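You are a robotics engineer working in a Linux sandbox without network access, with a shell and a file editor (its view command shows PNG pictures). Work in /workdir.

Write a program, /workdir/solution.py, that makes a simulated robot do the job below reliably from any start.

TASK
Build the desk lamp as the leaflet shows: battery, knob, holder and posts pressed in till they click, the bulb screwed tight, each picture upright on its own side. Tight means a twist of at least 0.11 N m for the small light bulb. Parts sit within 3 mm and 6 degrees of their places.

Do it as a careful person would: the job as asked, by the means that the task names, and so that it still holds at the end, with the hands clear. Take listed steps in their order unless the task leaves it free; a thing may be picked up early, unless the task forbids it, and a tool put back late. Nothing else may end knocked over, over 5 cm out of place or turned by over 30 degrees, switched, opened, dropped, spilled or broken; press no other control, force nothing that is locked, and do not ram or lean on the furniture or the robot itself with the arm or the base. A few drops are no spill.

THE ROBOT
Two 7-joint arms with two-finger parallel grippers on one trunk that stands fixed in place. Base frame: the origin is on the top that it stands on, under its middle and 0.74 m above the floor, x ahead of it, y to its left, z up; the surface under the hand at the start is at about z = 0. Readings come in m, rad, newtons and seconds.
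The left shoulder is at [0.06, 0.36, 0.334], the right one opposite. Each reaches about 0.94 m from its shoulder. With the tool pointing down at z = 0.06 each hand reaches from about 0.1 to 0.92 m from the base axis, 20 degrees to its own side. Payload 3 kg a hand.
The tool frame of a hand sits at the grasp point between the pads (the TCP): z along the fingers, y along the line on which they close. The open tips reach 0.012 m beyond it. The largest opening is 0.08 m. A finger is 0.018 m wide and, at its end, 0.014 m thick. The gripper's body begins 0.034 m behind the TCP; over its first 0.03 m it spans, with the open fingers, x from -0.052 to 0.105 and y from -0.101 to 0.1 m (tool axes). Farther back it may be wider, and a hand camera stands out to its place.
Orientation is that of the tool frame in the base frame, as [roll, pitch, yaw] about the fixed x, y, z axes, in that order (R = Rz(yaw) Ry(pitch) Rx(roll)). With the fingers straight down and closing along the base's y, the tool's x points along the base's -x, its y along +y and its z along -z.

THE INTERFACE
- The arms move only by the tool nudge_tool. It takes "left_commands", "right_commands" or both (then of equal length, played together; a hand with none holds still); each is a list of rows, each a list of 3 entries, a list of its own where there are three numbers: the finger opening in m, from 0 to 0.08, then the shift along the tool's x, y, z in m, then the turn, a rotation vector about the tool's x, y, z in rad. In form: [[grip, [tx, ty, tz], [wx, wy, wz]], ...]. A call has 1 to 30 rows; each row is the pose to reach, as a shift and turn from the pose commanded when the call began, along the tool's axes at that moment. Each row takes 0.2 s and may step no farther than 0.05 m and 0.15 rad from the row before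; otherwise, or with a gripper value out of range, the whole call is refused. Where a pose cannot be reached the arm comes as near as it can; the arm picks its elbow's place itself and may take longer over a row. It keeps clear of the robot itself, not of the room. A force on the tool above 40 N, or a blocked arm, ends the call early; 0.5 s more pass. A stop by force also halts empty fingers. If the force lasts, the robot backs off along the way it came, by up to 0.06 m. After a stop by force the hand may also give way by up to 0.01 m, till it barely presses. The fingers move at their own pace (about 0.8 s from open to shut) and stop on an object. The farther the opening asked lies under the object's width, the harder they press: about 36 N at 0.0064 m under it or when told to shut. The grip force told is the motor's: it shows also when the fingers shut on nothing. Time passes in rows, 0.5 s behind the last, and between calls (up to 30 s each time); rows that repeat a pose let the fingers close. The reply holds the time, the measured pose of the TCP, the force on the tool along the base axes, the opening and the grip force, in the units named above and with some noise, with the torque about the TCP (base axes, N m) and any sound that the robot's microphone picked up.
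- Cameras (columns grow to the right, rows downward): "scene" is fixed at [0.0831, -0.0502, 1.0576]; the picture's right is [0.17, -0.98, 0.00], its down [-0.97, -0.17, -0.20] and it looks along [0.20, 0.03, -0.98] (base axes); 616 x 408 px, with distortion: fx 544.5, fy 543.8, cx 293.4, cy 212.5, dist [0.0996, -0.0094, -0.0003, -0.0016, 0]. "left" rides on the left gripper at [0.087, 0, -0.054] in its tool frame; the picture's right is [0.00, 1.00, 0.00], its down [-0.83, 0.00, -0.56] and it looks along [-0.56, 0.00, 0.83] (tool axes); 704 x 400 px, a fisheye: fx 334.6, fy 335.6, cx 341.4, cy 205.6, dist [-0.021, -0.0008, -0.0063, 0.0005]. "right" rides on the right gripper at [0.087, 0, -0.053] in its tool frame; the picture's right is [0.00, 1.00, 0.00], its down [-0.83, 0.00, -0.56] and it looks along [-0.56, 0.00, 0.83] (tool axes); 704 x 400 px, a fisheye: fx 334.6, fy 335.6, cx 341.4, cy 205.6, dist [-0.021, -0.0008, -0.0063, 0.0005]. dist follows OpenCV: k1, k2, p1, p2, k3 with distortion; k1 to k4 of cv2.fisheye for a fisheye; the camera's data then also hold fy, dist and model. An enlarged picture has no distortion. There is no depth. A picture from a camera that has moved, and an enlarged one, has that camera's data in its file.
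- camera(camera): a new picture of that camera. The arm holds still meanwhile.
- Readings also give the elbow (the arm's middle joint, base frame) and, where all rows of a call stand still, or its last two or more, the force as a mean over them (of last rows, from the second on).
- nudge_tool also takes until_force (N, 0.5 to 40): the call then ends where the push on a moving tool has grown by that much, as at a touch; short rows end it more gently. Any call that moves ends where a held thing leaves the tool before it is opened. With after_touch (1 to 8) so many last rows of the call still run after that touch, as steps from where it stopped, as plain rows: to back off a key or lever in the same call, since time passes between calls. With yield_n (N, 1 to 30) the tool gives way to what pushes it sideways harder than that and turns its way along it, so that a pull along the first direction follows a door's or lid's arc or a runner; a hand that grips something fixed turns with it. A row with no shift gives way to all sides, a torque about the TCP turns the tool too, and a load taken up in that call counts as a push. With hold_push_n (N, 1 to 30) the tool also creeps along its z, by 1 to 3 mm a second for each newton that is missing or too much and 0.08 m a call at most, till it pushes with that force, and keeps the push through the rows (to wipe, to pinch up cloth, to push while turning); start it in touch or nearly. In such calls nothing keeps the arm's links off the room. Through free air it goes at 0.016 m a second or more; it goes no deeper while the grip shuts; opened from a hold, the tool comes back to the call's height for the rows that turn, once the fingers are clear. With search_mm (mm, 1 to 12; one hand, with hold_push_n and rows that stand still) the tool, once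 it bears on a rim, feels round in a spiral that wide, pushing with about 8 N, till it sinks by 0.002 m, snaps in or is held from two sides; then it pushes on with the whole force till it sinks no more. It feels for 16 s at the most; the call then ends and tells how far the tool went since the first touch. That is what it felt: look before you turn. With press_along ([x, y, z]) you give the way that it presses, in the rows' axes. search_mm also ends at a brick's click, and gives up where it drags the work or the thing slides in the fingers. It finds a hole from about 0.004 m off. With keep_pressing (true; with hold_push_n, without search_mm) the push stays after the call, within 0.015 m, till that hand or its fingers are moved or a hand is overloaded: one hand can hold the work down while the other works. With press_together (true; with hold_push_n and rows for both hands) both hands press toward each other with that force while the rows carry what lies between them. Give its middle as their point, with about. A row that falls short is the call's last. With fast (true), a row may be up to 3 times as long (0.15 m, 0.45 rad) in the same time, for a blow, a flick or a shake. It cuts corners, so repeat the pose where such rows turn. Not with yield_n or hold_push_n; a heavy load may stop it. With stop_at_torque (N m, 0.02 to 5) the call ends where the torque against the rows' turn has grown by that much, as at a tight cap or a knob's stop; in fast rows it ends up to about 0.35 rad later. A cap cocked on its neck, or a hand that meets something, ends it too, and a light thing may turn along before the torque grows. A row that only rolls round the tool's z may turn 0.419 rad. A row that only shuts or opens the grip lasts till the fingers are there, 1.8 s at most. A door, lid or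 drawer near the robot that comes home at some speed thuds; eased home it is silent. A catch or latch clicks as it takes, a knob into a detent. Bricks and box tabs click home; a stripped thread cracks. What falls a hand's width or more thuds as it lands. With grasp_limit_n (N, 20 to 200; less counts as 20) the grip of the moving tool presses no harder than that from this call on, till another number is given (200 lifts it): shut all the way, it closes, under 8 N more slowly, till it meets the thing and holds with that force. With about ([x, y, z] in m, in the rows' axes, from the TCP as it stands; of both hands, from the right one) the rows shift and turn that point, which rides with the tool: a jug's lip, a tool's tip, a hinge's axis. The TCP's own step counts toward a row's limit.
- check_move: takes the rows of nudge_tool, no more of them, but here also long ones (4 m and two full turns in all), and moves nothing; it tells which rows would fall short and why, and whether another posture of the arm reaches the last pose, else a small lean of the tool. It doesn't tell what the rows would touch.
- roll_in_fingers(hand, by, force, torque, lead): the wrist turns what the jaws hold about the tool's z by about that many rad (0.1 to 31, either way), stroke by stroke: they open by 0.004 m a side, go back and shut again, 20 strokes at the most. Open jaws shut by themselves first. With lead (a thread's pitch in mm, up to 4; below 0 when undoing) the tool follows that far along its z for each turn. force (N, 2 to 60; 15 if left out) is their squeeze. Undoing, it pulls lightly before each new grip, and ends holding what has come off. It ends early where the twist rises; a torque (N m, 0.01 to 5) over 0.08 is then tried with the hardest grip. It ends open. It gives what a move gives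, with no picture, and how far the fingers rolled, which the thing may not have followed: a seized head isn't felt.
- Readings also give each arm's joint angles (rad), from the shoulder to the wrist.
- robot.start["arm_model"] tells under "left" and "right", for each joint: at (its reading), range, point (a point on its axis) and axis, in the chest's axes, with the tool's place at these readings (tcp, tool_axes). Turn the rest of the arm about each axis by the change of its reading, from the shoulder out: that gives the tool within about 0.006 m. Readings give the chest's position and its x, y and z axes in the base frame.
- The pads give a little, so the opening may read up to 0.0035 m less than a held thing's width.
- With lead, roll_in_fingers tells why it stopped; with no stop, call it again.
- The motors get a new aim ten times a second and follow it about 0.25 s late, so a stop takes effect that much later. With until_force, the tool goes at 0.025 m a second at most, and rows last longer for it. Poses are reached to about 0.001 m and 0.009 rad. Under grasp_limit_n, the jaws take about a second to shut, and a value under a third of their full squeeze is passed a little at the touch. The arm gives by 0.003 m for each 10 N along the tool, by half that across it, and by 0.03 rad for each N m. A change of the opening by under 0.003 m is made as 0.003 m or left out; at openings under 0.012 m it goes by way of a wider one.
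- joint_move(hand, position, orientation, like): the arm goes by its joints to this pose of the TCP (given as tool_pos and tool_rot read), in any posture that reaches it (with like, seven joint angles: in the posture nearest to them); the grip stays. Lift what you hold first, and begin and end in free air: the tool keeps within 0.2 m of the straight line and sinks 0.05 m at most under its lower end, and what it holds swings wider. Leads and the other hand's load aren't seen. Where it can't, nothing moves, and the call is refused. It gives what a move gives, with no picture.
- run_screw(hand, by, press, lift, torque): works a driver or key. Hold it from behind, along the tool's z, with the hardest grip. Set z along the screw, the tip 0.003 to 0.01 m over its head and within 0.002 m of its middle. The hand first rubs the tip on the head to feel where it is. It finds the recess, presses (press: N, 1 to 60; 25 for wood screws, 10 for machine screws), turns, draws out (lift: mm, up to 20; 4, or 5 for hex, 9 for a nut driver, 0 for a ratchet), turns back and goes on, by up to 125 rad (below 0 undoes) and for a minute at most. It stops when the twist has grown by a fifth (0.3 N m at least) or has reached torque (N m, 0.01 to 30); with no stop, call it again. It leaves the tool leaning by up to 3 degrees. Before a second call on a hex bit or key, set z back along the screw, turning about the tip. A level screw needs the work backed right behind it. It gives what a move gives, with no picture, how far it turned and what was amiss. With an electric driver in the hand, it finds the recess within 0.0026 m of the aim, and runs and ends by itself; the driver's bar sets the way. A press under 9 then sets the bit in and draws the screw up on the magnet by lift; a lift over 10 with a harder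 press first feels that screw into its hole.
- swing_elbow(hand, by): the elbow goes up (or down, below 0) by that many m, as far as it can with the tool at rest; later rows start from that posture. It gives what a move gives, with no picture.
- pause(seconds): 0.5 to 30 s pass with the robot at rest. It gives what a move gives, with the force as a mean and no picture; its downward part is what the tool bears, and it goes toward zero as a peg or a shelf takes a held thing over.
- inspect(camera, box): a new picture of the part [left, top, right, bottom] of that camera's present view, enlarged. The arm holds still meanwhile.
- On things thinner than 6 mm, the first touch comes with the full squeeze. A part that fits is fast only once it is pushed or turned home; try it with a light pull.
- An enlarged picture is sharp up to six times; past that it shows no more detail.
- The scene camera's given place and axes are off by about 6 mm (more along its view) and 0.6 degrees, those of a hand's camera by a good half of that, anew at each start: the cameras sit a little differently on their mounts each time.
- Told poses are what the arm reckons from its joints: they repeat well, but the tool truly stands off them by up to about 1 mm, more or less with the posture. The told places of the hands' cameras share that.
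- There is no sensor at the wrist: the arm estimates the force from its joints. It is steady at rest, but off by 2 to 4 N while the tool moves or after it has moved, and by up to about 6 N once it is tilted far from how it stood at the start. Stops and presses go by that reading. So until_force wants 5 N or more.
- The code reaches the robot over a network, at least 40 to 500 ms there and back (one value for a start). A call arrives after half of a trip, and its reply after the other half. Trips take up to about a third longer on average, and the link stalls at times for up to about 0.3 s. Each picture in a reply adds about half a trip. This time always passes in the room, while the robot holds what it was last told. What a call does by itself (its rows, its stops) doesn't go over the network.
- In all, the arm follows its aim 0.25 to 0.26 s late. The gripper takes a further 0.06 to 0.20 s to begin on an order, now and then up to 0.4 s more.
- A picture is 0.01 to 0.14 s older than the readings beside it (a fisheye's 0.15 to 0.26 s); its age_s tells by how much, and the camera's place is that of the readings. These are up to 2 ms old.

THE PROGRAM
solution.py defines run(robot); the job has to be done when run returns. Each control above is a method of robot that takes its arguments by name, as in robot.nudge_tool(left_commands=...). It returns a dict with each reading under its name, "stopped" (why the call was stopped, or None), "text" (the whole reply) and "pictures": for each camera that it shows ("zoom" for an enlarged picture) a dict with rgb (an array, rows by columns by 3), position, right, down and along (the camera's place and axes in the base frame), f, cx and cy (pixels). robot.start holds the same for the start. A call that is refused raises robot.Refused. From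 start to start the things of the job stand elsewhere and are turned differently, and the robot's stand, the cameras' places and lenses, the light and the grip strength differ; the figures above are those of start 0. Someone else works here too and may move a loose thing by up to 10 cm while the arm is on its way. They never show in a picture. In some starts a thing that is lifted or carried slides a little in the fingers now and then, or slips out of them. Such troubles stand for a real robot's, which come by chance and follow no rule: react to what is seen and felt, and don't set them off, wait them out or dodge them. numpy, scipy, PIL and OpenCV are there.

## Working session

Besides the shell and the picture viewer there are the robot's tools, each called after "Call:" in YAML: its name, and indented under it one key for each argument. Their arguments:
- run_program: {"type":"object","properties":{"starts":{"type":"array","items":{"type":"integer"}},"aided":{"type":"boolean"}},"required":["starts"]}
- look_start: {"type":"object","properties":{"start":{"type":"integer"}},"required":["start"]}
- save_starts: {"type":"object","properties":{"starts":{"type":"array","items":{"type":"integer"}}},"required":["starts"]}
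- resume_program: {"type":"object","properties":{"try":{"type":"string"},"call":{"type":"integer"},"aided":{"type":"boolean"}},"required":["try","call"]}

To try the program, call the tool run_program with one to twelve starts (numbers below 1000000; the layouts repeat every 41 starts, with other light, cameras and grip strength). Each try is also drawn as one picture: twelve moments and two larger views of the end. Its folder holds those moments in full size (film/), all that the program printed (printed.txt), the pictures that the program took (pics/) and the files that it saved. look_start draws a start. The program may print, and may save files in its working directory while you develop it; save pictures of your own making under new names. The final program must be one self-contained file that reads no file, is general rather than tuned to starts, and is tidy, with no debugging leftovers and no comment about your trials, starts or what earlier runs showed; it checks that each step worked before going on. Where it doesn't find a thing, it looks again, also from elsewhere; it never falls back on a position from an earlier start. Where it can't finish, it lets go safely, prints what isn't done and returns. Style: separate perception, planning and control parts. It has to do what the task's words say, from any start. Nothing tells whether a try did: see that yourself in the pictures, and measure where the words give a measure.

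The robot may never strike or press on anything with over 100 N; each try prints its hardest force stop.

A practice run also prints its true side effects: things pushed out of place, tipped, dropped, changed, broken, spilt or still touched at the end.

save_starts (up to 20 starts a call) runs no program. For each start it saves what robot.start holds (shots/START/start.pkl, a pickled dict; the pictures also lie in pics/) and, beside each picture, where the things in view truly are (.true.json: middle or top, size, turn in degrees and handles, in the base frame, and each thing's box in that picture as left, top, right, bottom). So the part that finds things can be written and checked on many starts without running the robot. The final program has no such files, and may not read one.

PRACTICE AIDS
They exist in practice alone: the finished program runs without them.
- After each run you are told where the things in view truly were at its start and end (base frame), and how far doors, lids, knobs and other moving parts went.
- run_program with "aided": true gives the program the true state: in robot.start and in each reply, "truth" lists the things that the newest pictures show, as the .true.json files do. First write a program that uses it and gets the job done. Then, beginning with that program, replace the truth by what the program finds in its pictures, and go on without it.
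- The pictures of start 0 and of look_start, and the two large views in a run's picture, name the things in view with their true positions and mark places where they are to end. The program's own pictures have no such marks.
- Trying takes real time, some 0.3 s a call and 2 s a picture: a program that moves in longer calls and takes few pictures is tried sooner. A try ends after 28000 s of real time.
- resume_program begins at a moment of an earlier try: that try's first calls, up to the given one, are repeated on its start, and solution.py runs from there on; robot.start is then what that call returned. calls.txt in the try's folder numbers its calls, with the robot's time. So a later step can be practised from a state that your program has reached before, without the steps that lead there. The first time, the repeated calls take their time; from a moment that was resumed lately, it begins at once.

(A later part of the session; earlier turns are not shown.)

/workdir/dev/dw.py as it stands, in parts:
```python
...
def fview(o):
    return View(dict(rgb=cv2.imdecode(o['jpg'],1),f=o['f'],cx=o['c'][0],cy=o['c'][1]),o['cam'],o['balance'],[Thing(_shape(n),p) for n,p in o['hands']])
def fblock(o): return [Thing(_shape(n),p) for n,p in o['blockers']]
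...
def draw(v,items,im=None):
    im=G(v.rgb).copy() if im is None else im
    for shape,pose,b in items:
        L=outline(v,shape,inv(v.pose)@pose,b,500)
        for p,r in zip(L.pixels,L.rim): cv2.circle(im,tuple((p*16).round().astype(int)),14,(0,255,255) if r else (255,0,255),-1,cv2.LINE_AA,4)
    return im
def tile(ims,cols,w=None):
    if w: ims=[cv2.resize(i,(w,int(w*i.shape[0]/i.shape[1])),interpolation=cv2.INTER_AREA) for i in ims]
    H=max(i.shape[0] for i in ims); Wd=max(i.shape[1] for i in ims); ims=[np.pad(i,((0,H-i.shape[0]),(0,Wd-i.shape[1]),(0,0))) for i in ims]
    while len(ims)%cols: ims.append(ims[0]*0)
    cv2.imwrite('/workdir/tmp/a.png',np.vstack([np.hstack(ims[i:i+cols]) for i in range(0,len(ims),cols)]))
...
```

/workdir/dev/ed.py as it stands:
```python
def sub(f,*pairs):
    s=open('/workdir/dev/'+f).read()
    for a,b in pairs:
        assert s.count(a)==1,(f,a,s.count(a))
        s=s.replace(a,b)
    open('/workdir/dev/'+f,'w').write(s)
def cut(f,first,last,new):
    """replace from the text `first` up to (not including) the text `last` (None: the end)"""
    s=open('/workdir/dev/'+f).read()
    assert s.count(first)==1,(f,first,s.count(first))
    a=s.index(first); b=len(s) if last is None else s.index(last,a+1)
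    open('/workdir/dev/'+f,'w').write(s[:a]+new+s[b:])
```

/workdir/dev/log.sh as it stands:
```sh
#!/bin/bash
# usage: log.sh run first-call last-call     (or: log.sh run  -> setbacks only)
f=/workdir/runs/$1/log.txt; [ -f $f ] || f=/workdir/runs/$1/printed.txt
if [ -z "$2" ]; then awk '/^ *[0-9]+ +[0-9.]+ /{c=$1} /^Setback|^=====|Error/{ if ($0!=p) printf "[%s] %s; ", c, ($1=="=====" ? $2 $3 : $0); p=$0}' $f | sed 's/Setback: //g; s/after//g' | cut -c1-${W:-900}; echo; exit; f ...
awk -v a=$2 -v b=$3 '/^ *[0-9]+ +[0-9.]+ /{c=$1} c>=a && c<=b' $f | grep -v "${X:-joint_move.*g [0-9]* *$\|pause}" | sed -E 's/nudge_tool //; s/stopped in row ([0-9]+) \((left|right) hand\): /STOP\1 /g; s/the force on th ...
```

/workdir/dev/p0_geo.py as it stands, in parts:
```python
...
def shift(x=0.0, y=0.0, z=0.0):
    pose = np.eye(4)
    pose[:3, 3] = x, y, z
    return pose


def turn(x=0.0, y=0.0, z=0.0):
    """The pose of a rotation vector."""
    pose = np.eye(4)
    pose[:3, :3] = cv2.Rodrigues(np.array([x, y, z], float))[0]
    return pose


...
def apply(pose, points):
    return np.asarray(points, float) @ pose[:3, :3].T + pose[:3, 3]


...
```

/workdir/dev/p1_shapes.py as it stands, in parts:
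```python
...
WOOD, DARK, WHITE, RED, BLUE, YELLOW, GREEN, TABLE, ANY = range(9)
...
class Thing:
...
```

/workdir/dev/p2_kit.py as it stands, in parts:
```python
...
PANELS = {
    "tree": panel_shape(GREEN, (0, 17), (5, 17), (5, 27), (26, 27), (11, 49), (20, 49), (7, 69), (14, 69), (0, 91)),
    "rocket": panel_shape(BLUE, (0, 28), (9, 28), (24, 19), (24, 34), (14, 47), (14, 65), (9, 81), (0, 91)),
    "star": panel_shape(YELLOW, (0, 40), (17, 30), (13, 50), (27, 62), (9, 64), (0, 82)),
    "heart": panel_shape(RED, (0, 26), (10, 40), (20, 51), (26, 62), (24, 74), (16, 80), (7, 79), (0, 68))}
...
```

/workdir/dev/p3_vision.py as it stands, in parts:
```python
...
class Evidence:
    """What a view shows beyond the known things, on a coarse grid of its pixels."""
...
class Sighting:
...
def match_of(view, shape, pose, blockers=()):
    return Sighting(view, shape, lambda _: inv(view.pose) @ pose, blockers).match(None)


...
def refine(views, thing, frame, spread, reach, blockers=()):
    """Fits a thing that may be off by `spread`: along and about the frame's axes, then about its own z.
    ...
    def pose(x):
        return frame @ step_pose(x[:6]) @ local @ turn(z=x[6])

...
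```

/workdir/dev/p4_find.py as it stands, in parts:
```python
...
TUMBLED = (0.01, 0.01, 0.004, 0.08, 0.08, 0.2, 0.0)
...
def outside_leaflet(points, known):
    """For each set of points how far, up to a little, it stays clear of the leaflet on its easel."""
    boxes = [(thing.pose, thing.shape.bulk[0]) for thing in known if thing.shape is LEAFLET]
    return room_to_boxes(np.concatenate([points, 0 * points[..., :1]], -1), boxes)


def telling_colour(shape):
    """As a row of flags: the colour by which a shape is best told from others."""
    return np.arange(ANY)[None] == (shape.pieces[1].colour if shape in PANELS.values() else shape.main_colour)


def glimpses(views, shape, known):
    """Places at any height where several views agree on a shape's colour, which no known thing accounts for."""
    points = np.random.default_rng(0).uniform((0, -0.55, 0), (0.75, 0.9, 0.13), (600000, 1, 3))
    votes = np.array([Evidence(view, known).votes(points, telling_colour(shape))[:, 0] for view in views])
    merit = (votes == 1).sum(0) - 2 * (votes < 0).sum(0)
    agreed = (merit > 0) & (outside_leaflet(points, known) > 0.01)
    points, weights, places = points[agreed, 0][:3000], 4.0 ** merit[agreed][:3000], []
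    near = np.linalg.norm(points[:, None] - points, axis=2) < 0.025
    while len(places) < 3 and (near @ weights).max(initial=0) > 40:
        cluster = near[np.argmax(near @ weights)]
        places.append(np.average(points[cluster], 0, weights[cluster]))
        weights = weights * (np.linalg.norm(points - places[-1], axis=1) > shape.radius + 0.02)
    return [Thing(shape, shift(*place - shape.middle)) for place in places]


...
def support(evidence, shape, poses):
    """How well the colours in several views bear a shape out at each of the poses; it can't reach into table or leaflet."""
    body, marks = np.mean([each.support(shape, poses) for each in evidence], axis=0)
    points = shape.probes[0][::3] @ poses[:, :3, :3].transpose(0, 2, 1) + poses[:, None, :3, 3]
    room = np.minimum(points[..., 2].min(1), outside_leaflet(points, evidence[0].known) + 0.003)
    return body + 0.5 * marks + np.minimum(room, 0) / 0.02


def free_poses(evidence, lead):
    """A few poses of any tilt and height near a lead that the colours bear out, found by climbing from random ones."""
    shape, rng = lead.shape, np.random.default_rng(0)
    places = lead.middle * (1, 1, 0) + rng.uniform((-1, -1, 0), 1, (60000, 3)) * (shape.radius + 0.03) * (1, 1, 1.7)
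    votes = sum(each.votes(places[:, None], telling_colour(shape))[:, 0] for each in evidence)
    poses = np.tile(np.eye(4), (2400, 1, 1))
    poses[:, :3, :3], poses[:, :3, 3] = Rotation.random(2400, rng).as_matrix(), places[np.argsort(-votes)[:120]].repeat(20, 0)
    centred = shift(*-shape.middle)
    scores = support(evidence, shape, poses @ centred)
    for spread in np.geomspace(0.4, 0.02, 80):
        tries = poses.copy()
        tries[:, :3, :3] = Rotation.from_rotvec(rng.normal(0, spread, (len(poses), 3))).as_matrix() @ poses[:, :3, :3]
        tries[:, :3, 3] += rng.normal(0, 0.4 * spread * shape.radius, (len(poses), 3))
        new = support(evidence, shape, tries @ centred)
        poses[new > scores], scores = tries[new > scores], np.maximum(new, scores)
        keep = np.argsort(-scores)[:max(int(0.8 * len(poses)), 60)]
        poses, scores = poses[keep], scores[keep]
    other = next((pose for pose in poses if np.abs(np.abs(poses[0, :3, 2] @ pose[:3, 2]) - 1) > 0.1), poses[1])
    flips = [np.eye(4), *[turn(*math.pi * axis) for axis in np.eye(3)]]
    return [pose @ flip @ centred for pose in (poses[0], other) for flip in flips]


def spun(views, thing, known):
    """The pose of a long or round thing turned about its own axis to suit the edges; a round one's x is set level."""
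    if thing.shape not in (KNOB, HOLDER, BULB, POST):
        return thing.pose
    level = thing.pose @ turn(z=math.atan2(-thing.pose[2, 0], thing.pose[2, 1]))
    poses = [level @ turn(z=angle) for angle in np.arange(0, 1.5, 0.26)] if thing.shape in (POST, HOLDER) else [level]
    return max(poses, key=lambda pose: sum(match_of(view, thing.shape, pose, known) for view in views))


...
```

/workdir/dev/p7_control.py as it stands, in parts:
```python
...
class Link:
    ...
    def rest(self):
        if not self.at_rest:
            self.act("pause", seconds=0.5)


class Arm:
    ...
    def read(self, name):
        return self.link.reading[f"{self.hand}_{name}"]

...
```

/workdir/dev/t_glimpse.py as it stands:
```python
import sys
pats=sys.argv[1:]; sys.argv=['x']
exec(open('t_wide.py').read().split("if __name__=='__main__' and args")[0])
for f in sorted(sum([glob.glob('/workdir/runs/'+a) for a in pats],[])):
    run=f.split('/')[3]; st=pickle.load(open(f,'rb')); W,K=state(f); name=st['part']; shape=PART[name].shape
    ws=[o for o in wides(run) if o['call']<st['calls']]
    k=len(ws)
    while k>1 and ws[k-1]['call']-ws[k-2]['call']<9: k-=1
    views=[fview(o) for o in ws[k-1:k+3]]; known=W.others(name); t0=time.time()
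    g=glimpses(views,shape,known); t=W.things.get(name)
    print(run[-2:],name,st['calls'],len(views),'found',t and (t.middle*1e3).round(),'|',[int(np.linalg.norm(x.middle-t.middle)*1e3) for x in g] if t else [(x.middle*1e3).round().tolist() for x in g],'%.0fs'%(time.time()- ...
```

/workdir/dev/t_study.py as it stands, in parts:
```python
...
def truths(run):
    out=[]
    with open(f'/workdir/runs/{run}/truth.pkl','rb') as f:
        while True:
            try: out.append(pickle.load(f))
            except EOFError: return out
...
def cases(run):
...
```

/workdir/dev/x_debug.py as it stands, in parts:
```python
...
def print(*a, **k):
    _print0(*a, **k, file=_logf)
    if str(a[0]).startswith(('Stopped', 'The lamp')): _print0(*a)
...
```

```bash
cd /workdir/dev; cat > /tmp/e3.py <<'EOF'
from ed import *
cut('p4_find.py','def free_poses(evidence, lead):','def spun(','''def climb(evidence, shape, poses, spreads, survivors):
    """Shakes poses of a shape's middle toward more support, dropping the worst; returns them and their support."""
    rng, centred = np.random.default_rng(0), shift(*-shape.middle)
    scores = support(evidence, shape, poses @ centred)
    for spread in spreads:
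        tries = poses.copy()
        tries[:, :3, :3] = Rotation.from_rotvec(rng.normal(0, spread, (len(poses), 3))).as_matrix() @ poses[:, :3, :3]
        tries[:, :3, 3] += rng.normal(0, 0.4 * spread * shape.radius, (len(poses), 3))
        new = support(evidence, shape, tries @ centred)
        poses[new > scores], scores = tries[new > scores], np.maximum(new, scores)
        keep = np.sort(np.argsort(-scores)[:max(int(0.8 * len(poses)), survivors)])
        poses, scores = poses[keep], scores[keep]
    return poses, scores


def free_poses(evidence, lead):
    """A few poses of any tilt and height near a lead that the colours bear out, each also turned over in every way."""
    shape, rng = lead.shape, np.random.default_rng(0)
    places = lead.middle * (1, 1, 0) + rng.uniform((-1, -1, 0), 1, (60000, 3)) * (shape.radius + 0.03) * (1, 1, 1.7)
    votes = sum(each.votes(places[:, None], telling_colour(shape))[:, 0] for each in evidence)
    poses = np.tile(np.eye(4), (2400, 1, 1))
    poses[:, :3, :3], poses[:, :3, 3] = Rotation.random(2400, rng).as_matrix(), places[np.argsort(-votes)[:120]].repeat(20, 0)
    poses, scores = climb(evidence, shape, poses, np.geomspace(0.4, 0.02, 80), 60)
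    best, *rest = poses[np.argsort(-scores)]
    other = next((pose for pose in rest if abs(best[:3, 2] @ pose[:3, 2]) < 0.9), rest[0])
    flips = [np.eye(4), *[turn(*math.pi * axis) for axis in np.eye(3)]]
    poses = np.array([pose @ flip for pose in (best, other) for flip in flips])
    if shape in PANELS.values():
        tries, scores = climb(evidence, shape, poses.repeat(20, 0), np.geomspace(0.3, 0.02, 80), 160)
        poses = tries[scores.reshape(8, 20).argmax(1) + 20 * np.arange(8)]
    return poses @ shift(*-shape.middle)


''')
sub('p4_find.py',
('''    points = np.random.default_rng(0).uniform((0, -0.55, 0), (0.75, 0.9, 0.13), (600000, 1, 3))
    votes = np.array([Evidence(view, known).votes(points, telling_colour(shape))[:, 0] for view in views])
    merit = (votes == 1).sum(0) - 2 * (votes < 0).sum(0)
    agreed = (merit > 0) & (outside_leaflet(points, known) > 0.01)
''','''    points = np.random.default_rng(0).uniform((0, -0.55, 0), (0.75, 0.9, 0.13), (600000, 1, 3))
    allowed = np.vstack([telling_colour(shape), np.isin(range(ANY), list(shape.colours))])
    telling, own = np.array([Evidence(view, known).votes(points, allowed) for view in views]).transpose(2, 0, 1)
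    merit = (telling == 1).sum(0) - 2 * ((telling < 0) & (own < 1)).sum(0)
    agreed = (merit > 0) & (outside_leaflet(points, known) > 0.01)
'''))
EOF
PYTHONPATH=. python3 /tmp/e3.py; export OMP_NUM_THREADS=1; (python3 t_study.py 037_start47 "[242,246]" > /tmp/l1.txt 2>&1; python3 t_study.py 037_start42,037_start52 2>&1 | grep "tree\|heart\|star\|rock" >> /tmp/l1.txt ) &
python3 t_glimpse.py '037_start4[25]/lost_[th][re]*' '037_start4[2]/lost_[rs]*' '037_start52/lost_[bkp]*'; wait; cat /tmp/l1.txt
```

```text
42 heart 2238 4 found None | [[269.0, 226.0, 29.0], [562.0, 244.0, 102.0], [570.0, 52.0, 62.0]] 1s
42 heart 2356 4 found None | [[269.0, 223.0, 23.0], [328.0, 113.0, 37.0], [571.0, 50.0, 66.0]] 1s
42 rocket 1642 4 found [439. 330.  18.] | [3, 305, 96] 1s
42 rocket 1721 4 found [441. 327.  18.] | [2, 94, 314] 1s
42 rocket 1807 4 found [ 227. -121.    4.] | [14, 184, 341] 1s
42 roof 2452 4 found [398. 149.  29.] | [34, 296, 135] 2s
42 star 1931 4 found [108. 126.   2.] | [14] 1s
42 star 1985 4 found [ 80. 175.   2.] | [13] 1s
42 star 2040 4 found [ 55. 162.   2.] | [18, 124] 1s
42 tree 1395 4 found [236. 139.  37.] | [29, 76] 1s
42 tree 1486 4 found None | [[281.0, 774.0, 107.0], [173.0, 807.0, 80.0], [284.0, 870.0, 50.0]] 2s
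42 tree 1563 4 found None | [[281.0, 773.0, 107.0], [257.0, 876.0, 43.0], [173.0, 807.0, 79.0]] 1s
45 heart 1911 4 found [405. 299.  15.] | [7, 272, 109] 1s
45 tree 1478 4 found None | [[477.0, 240.0, 57.0], [281.0, 774.0, 107.0], [284.0, 870.0, 49.0]] 1s
45 tree 1631 4 found None | [[477.0, 243.0, 55.0], [281.0, 773.0, 108.0], [284.0, 870.0, 49.0]] 1s
52 battery 129 4 found [ 198. -162.    9.] | [14, 476, 366] 1s
52 bulb 596 4 found [423. 369.  14.] | [356, 327, 389] 1s
52 bulb 669 4 found [460. -62.  14.] | [3, 528, 569] 1s
52 knob 240 4 found [ 571. -322.    8.] | [636, 15, 70] 1s
52 post 2 940 4 found [219. -73.   9.] | [20, 224, 552] 1s
52 post 3 1078 4 found [347. -90.   8.] | [28, 344, 435] 1s
52 post 4 1217 4 found [ 410. -232.   17.] | [30, 458, 324] 1s
47 242 tree score 0.32 body 0.74 marks 0.48 err [ 3 -8 11] z 38 up [-0.96 -0.    0.28] vs old 16mm 0.66 26s
47 246 tree score 0.42 body 0.76 marks 0.90 err [11 -3 17] z 38 up [0.4  0.53 0.75] vs old 13mm 0.96 8s
42 144 tree score 0.59 body 0.50 marks 0.51 err [0 0 1] z 33 up [-0.46  0.86 -0.22] vs old 18mm -1.00 9s
42 148 tree score 0.67 body 0.54 marks 0.68 err [0 0 1] z 33 up [-0.46  0.86 -0.22] vs old 16mm -1.00 9s
42 163 tree score 0.18 body 0.26 marks -0.33 err [ 40 177 -24] z 36 up [ 0.01  0.98 -0.18] vs old 65mm -0.34 13s
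42 171 tree score 0.17 body 0.37 marks 0.00 err [-36 441  49] z 36 up [ 0.61 -0.1   0.79] vs old 50mm 0.74 2s
42 181 rocke score 0.92 body 0.87 marks 0.76 err [ 0  0 -1] z 19 up [-0.17 -0.96  0.2 ] vs old 0mm 1.00 8s
42 189 rocke score 0.87 body 0.91 marks 0.78 err [ 0 -1  0] z 18 up [-0.09 -0.97  0.24] vs old 0mm 1.00 9s
42 198 rocke score 1.17 body 0.98 marks 1.00 err [0 1 0] z 4 up [ 0.01  1.   -0.04] vs old 0mm 1.00 8s
42 215 star score 1.42 body 1.00 marks 1.00 err [0 0 0] z 2 up [0. 1. 0.] vs old 0mm 1.00 2s
42 220 star score 1.40 body 1.00 marks 1.00 err [0 0 0] z 2 up [-0.  1.  0.] vs old 0mm 1.00 2s
42 225 star score 1.42 body 1.00 marks 1.00 err [0 0 0] z 2 up [-0.  1.  0.] vs old 0mm 1.00 2s
42 231 heart score 0.27 body 0.79 marks -1.00 err [  -6 -357  -34] z 36 up [ 0.  1. -0.] vs old 0mm 1.00 6s
42 235 heart score 0.60 body 0.88 marks 0.00 err [-13  31  37] z 36 up [ 0.16 -0.18 -0.97] vs old 29mm -0.99 2s
42 236 heart score 0.75 body 0.79 marks 0.25 err [0 0 0] z 36 up [-1. -0.  0.] vs old 30mm -0.54 8s
42 240 heart score 0.25 body 0.78 marks -1.00 err [  -6 -357  -34] z 36 up [0. 1. 0.] vs old 0mm 1.00 5s
42 244 heart score 0.15 body 0.44 marks 0.02 err [  47 -108   12] z 36 up [ 0.93 -0.35 -0.06] vs old 8mm 0.94 17s
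42 252 heart score 0.22 body 0.77 marks -1.00 err [  -6 -357  -34] z 36 up [-0.  1. -0.] vs old 0mm -1.00 6s
42 256 heart score 0.26 body 0.80 marks -1.00 err [  -6 -357  -34] z 36 up [-0.  1.  0.] vs old 0mm 1.00 6s
52 158 tree score 0.13 body 0.27 marks -0.06 err [-133 -728   11] z 2 up [0.28 0.96 0.03] vs old 16mm -0.99 16s
52 199 heart score 0.95 body 0.75 marks 1.00 err [0 0 0] z 14 up [-0.34  0.94 -0.01] vs old 0mm 1.00 8s
```

```bash
cd /workdir/dev; cat > /tmp/t.py <<'EOF'
import sys
sys.argv=['x']; exec(open('/workdir/dev/t_study.py').read().split("if A[0]")[0])
g,lead,t=[c for c in cases('037_start47') if c[0][0]['n']==246][0]
views=[fview(o) for o in g]; known=fblock(g[0]); ev=[Evidence(v,known) for v in views]; S=lead.shape
for p in free_poses(ev,lead):
    s0=support(ev,S,p[None])[0]; q=p
    for reach in (.005,.002): q,_=refine(views,Thing(S,q),shift(*apply(q,S.middle)),TUMBLED,reach,known)
    print((apply(p,S.middle)-t)*1e3,p[:3,2],'%.2f'%s0,'->',(apply(q,S.middle)-t)*1e3,q[:3,2],'%.2f'%support(ev,S,q[None])[0],np.array([match_of(v,S,q,known) for v in views]))
P=np.array([shift(*t)@turn(z=a)@turn(x=b)@turn(z=c)@shift(*-S.middle) for a in np.arange(0,6.28,.1) for b in np.arange(1.6,2.6,.05) for c in (-.2,-.1,0,.1,.2)])
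s=support(ev,S,P); p=P[s.argmax()]; print(s.max(),p[:3,2],[e.support(S,p[None]) for e in ev])
for reach in (.005,.002): p,_=refine(views,Thing(S,p),shift(*apply(p,S.middle)),TUMBLED,reach,known)
print(support(ev,S,p[None]),[match_of(v,S,p,known) for v in views])
tile([draw(v,[(S,p,known)]) for v in views],4,400)
EOF
OMP_NUM_THREADS=1 python3 /tmp/t.py
```

```text
[11.25 -4.46 17.93] [ 0.61 -0.27  0.74] 1.23 -> [10.82 -2.83 16.22] [ 0.6  -0.27  0.75] 1.16 [0.12 0.07 0.24 0.1 ]
[-2.29  0.18  3.89] [-0.64  0.15 -0.75] 1.11 -> [-3.01  0.75  2.73] [-0.69  0.18 -0.7 ] 0.95 [0.29 0.09 0.28 0.15]
[-6.95  3.48  5.26] [-0.69  0.26 -0.67] 0.98 -> [-0.24  0.62  0.01] [-0.83  0.28 -0.48] -0.07 [0.72 0.74 0.58 0.83]
[11.29 -4.26 18.28] [ 0.6  -0.27  0.75] 1.17 -> [10.74 -2.98 16.94] [ 0.59 -0.27  0.76] 1.15 [0.12 0.09 0.22 0.1 ]
[ 2.47 -8.89  6.42] [ 0.65 -0.76  0.03] 1.10 -> [ 1.35 -6.69  5.43] [ 0.67 -0.75  0.02] 0.95 [0.03 0.09 0.08 0.07]
[-6.37  0.46  6.08] [-0.7   0.24 -0.68] 1.03 -> [-5.41  1.19  5.69] [-0.71  0.21 -0.68] 1.00 [0.05 0.11 0.21 0.12]
[-9.45  5.16  7.4 ] [-0.69  0.27 -0.67] 0.93 -> [-5.88  2.4   5.72] [-0.74  0.26 -0.62] 0.74 [0.42 0.16 0.36 0.18]
[-0.28 -7.69  5.36] [ 0.65 -0.75  0.09] 1.05 -> [-1.38 -5.77  4.87] [ 0.67 -0.74  0.06] 0.91 [0.07 0.1  0.09 0.11]
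0.7777586205856867 [-0.6   0.01 -0.8 ] [(array([0.71]), array([0.95])), (array([0.25]), array([0.9])), (array([0.21]), array([0.93])), (array([0.27]), array([0.85]))]
[0.42] [0.07984287715656077, 0.058562579093716136, 0.18537341655001363, 0.19811457565092908]
```

```bash
cd /workdir/dev; cat > /tmp/t.py <<'EOF'
import sys
sys.argv=['x']; exec(open('/workdir/dev/t_study.py').read().split("if A[0]")[0])
T=truths('037_start47')
for key in ('leaflet','lamp base'):
    last=None
    for c,L in T:
        for t in L:
            if key in t['name']:
                p=np.r_[np.array(t['centre'])*1e3,t['yaw']]
                if last is None or np.abs(p-last).max()>2.5: print(key,c,p); last=p
EOF
OMP_NUM_THREADS=1 python3 /tmp/t.py; ./log.sh 037_start47 1170 1214 | cut -c1-170 | grep -v "joint_move\| pause \| fit \|travel"
```

```text
leaflet 1 [622. 138. 133. -90.]
leaflet 960 [636. 138. 133. -87.]
lamp base 1 [ 429.   61.   18. -168.]
lamp base 820 [ 427.   61.   18. -171.]
lamp base 1082 [ 430.   62.   18. -172.]
lamp base 1191 [ 443.   38.   33. -178.]
lamp base 1199 [445.  37.  32. 180.]
lamp base 1204 [461.  23.  18. 167.]
lamp base 1374 [459.  41.  18. 168.]
lamp base 1377 [456.  43.  18. 166.]
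lamp base 1479 [450.  46.  18. 164.]
lamp base 1482 [446.  52.  18. 163.]
lamp base 2735 [458.  65.  18. 169.]
 study score 0.73 at [460.56 -76.3 8. ] z axis [0.9 -0.4 0. ] 11s
1177 2784.4 pick left [490.3 -91.7 73.7] F [2.1 0.1 -0.5] Mz 0.17 w 60.0 g 0 rows 1 [0. -0. 0. 0. -0. 0.] 
1180 2788.3 close_on left [485.7 -87.7 48.9] F [2.6 0.6 0.9] Mz 0.27 w 27.0 g 0 rows 2 [0.03 1.1 25.0 2.7 4.5 -4. ] {'uf': 8.0} 
1182 2792.9 close_on left [476.4 -83.5 15.6] F [1.7 0.4 0. ] Mz 0.12 w 27.0 g 0 rows 12 [0.38 -0.0 34.6 -3.9 -3.4 -5.9] {'uf': 8.0} 
1183 2794.3 close_on left [476.4 -83.5 15.8] F [1.8 0.5 -0.1] Mz 0.11 w 15.4 g 26 rows 1 [0. 0. 0. 0. -0. 0.] 
1185 2797.3 pick left [476.6 -83.9 60.7] F [1.9 1.2 -1.3] Mz 0.06 w 15.4 g 26 rows 4 [11.68 -0. -43.4 0. -0. 0. ] 
1191 2812.9 hand_over left [468.7 -37.6 150.6] F [3.1 4.6 2.8] Mz -0.16 w 15.4 g 26 rows 3 [0.5 0.27 60.0 -2.3 -0.7 0.6] 
1195 2822.2 hand_over right [443.3 -102.9 208.9] F [-1.6 0. 3. ] Mz -0.16 w 60.3 g 0 rows 1 [-0. 0. 0. 0. -0. -0.] 
1199 2828.5 close_on right [450.7 -85. 192. ] F [-0.2 2.1 0.8] Mz -0.05 w 27.3 g 0 rows 2 [0.41 -0.3 25.6 -1.4 -19.9 8.4] {'uf': 8.0} 
1201 2833.1 close_on right [460.5 -58.9 169.8] F [-0.2 1.2 -0.9] Mz -0.16 w 27.3 g 0 rows 12 [-0.11 0.1 35.1 -1.5 -3.3 1.1] {'uf': 8.0} 
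1202 2834.6 close_on right [460.5 -59.1 169.8] F [0.1 1.3 -0.6] Mz -0.16 w 15.7 g 26 rows 1 [0. 0. -0. 0. -0. 0.] 
1204 2837.2 let_go left [468.6 -39.3 150.5] F [3.2 1. -0.5] Mz -0.21 w 26.4 g 0 rows 1 [0. 0. -0. -0. -0. 0.] 
1205 2838.6 let_go left [452.2 3.7 189.6] F [3.1 0.4 -1. ] Mz -0.24 w 26.4 g 0 rows 3 [0. 0. -60. -0. -0. 0.] 
Setback: the base isn't where it was
```

```bash
cd /workdir/dev; ./log.sh 037_start47 925 972 | cut -c1-170 | grep -v " pause \| fit "; cat > /tmp/t.py <<'EOF'
import sys
sys.argv=['x']; exec(open('/workdir/dev/t_study.py').read().split("if A[0]")[0])
T=truths('037_start47')
print([(c,round(t['centre'][0]*1e3)) for c,L in T for t in L if 'leaflet' in t['name'] and 900<c<975])
EOF
OMP_NUM_THREADS=1 python3 /tmp/t.py
```

```text
 926 2183.2 travel left [502.7 -101.8 181.9] F [3.6 0. 0.2] Mz 0.24 w 0.0 g 20 rows 1 [-10.51 -0.1 17.0 0. 0. -0. ] {'uf': 10.0} 
 929 2186.3 travel left [502.4 -101.3 202.2] F [2.6 0.3 -1.6] Mz -0.07 w 0.0 g 21 rows 1 [10.51 0.1 -17.0 0. 0. -0. ] 
 934 2197.6 travel right [514.3 -132.6 167.4] F [1. 1.4 1.5] Mz -0.09 w 23.5 g 0 rows 2 [2.07 -0.1 39.9 -0. 0. 0. ] {'uf': 10.0} 
 937 2200.9 travel right [514. -132.6 207.6] F [1.6 0.2 1.3] Mz -0.16 w 23.5 g 0 rows 2 [-2.07 0.1 -39.9 -0. 0. 0. ] 
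 939 2206.3 travel right [444.7 -107.8 167.6] F [1.7 0.5 2. ] Mz -0.04 w 23.5 g 0 rows 2 [2.07 -0.1 39.9 -0. 0. 0. ] {'uf': 10.0} 
 942 2209.7 travel right [445.1 -107.8 207.4] F [1.8 -0.1 2.7] Mz -0.05 w 23.5 g 0 rows 2 [-2.07 0.1 -39.9 -0. 0. 0. ] 
 946 2218.5 travel left [438.7 -29.2 170.1] F [3. -0.4 0.9] Mz 0.29 w 0.0 g 20 rows 2 [1.86 -0.2 39.9 -0. 0. -0. ] {'uf': 10.0} 
 study score 0.66 at [494.13 -69.3 18.3] z axis [0.2 -0.9 -0.1] 12s
 949 2236.9 travel left [438.1 -29.2 210.1] F [4.6 1.4 -2.4] Mz -0.18 w 0.0 g 20 rows 2 [-1.86 0.2 -39.9 -0. 0. -0. ] 
 954 2251.1 travel right [501.8 -100.6 73.3] F [0.5 0.7 1.6] Mz -0.02 w 23.5 g 0 rows 6 [0. 0. 140. 0. -0. 0.] {'uf': 10.0} 
 955 2252.8 snatch right [501.8 -100.5 73.5] F [0.2 0.7 1.7] Mz -0.02 w 79.5 g 0 rows 1 [0. 0. 0. 0. -0. 0.] 
 957 2256.0 close_on right [502.5 -100.9 48.4] F [2.1 1.1 1.6] Mz 0.01 w 79.5 g 0 rows 2 [0.07 -0.3 25. 0.5 0. -0.9] {'uf': 8.0} 
 959 2260.6 close_on right [502.2 -100.9 13.5] F [1.5 -0.1 2.3] Mz -0.12 w 79.5 g 0 rows 12 [-0.04 0.3 35.1 0.5 0. -0.9] {'uf': 8.0} 
 960 2262.8 close_on right [502.2 -100.9 13.6] F [1.4 0. 2.6] Mz -0.11 w 15.4 g 26 rows 1 [-0. 0. 0. 0. 0. 0.] 
 962 2265.4 snatch right [501.9 -101.1 23.4] F [2.1 -0.1 -0.1] Mz -0.19 w 15.4 g 26 rows 2 [-0. 0. -10. 0. 0. 0.] 
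 963 2267.0 snatch right [501.6 -101.1 63.5] F [1.6 -1. -1.4] Mz -0.21 w 15.4 g 27 rows 4 [-0. 0. -40. 0. 0. 0.] 
 964 2270.9 travel right [501.8 -100.8 203.6] F [0.5 0.1 0. ] Mz -0.09 w 15.4 g 26 rows 5 [-0. 0. -140. 0. 0. 0.] 
 966 2279.0 travel right [220.7 -3.1 90.4] F [1.2 -2.1 2.1] Mz 0.04 w 15.4 g 26 rows 5 [-20.15 9.3 117.9 0. -0. -0. ] {'uf': 10.0} 
 970 2294.1 put_down right [220.9 -2.9 28.1] F [2.5 -0.6 2.4] Mz -0.08 w 15.4 g 26 rows 3 [-12.73 5.9 72.6 0.5 -0.3 -0.4 ] {'uf': 6.0} STOP3 force
 971 2295.4 let_go right [220.9 -2.9 28.1] F [2.5 -0.7 2.5] Mz -0.07 w 26.4 g 0 rows 1 [-0. -0. 0. 0. -0. -0.] 
 972 2296.8 let_go right [221.4 7.9 86.9] F [0.7 -0.2 0. ] Mz 0.10 w 26.4 g 0 rows 3 [-0. -0. -60. 0. -0. -0.] 
[(904, 622), (905, 622), (906, 622), (910, 622), (911, 622), (912, 622), (913, 622), (914, 622), (915, 622), (916, 622), (917, 622), (918, 622), (919, 622), (920, 622), (921, 622), (922, 622), (923, 622), (924, 622), (925, 622), (926, 622), (927, 622), (928, 622), (929, 622), (930, 622), (933, 622), (934, 622), (935, 622), (936, 622), (937, 622), (938, 622), (939, 622), (940, 622), (941, 622), (942, 622), (944, 622), (945, 622), (946, 622), (947, 622), (948, 622), (949, 622), (950, 622), (953, 622), (954, 622), (955, 622), (956, 622), (957, 622), (958, 622), (959, 622), (960, 636), (961, 636), (962, 636), (963, 636), (964, 636), (965, 636), (966, 636), (967, 636), (968, 636), (969, 636), (972, 636), (973, 636), (974, 636)]
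```

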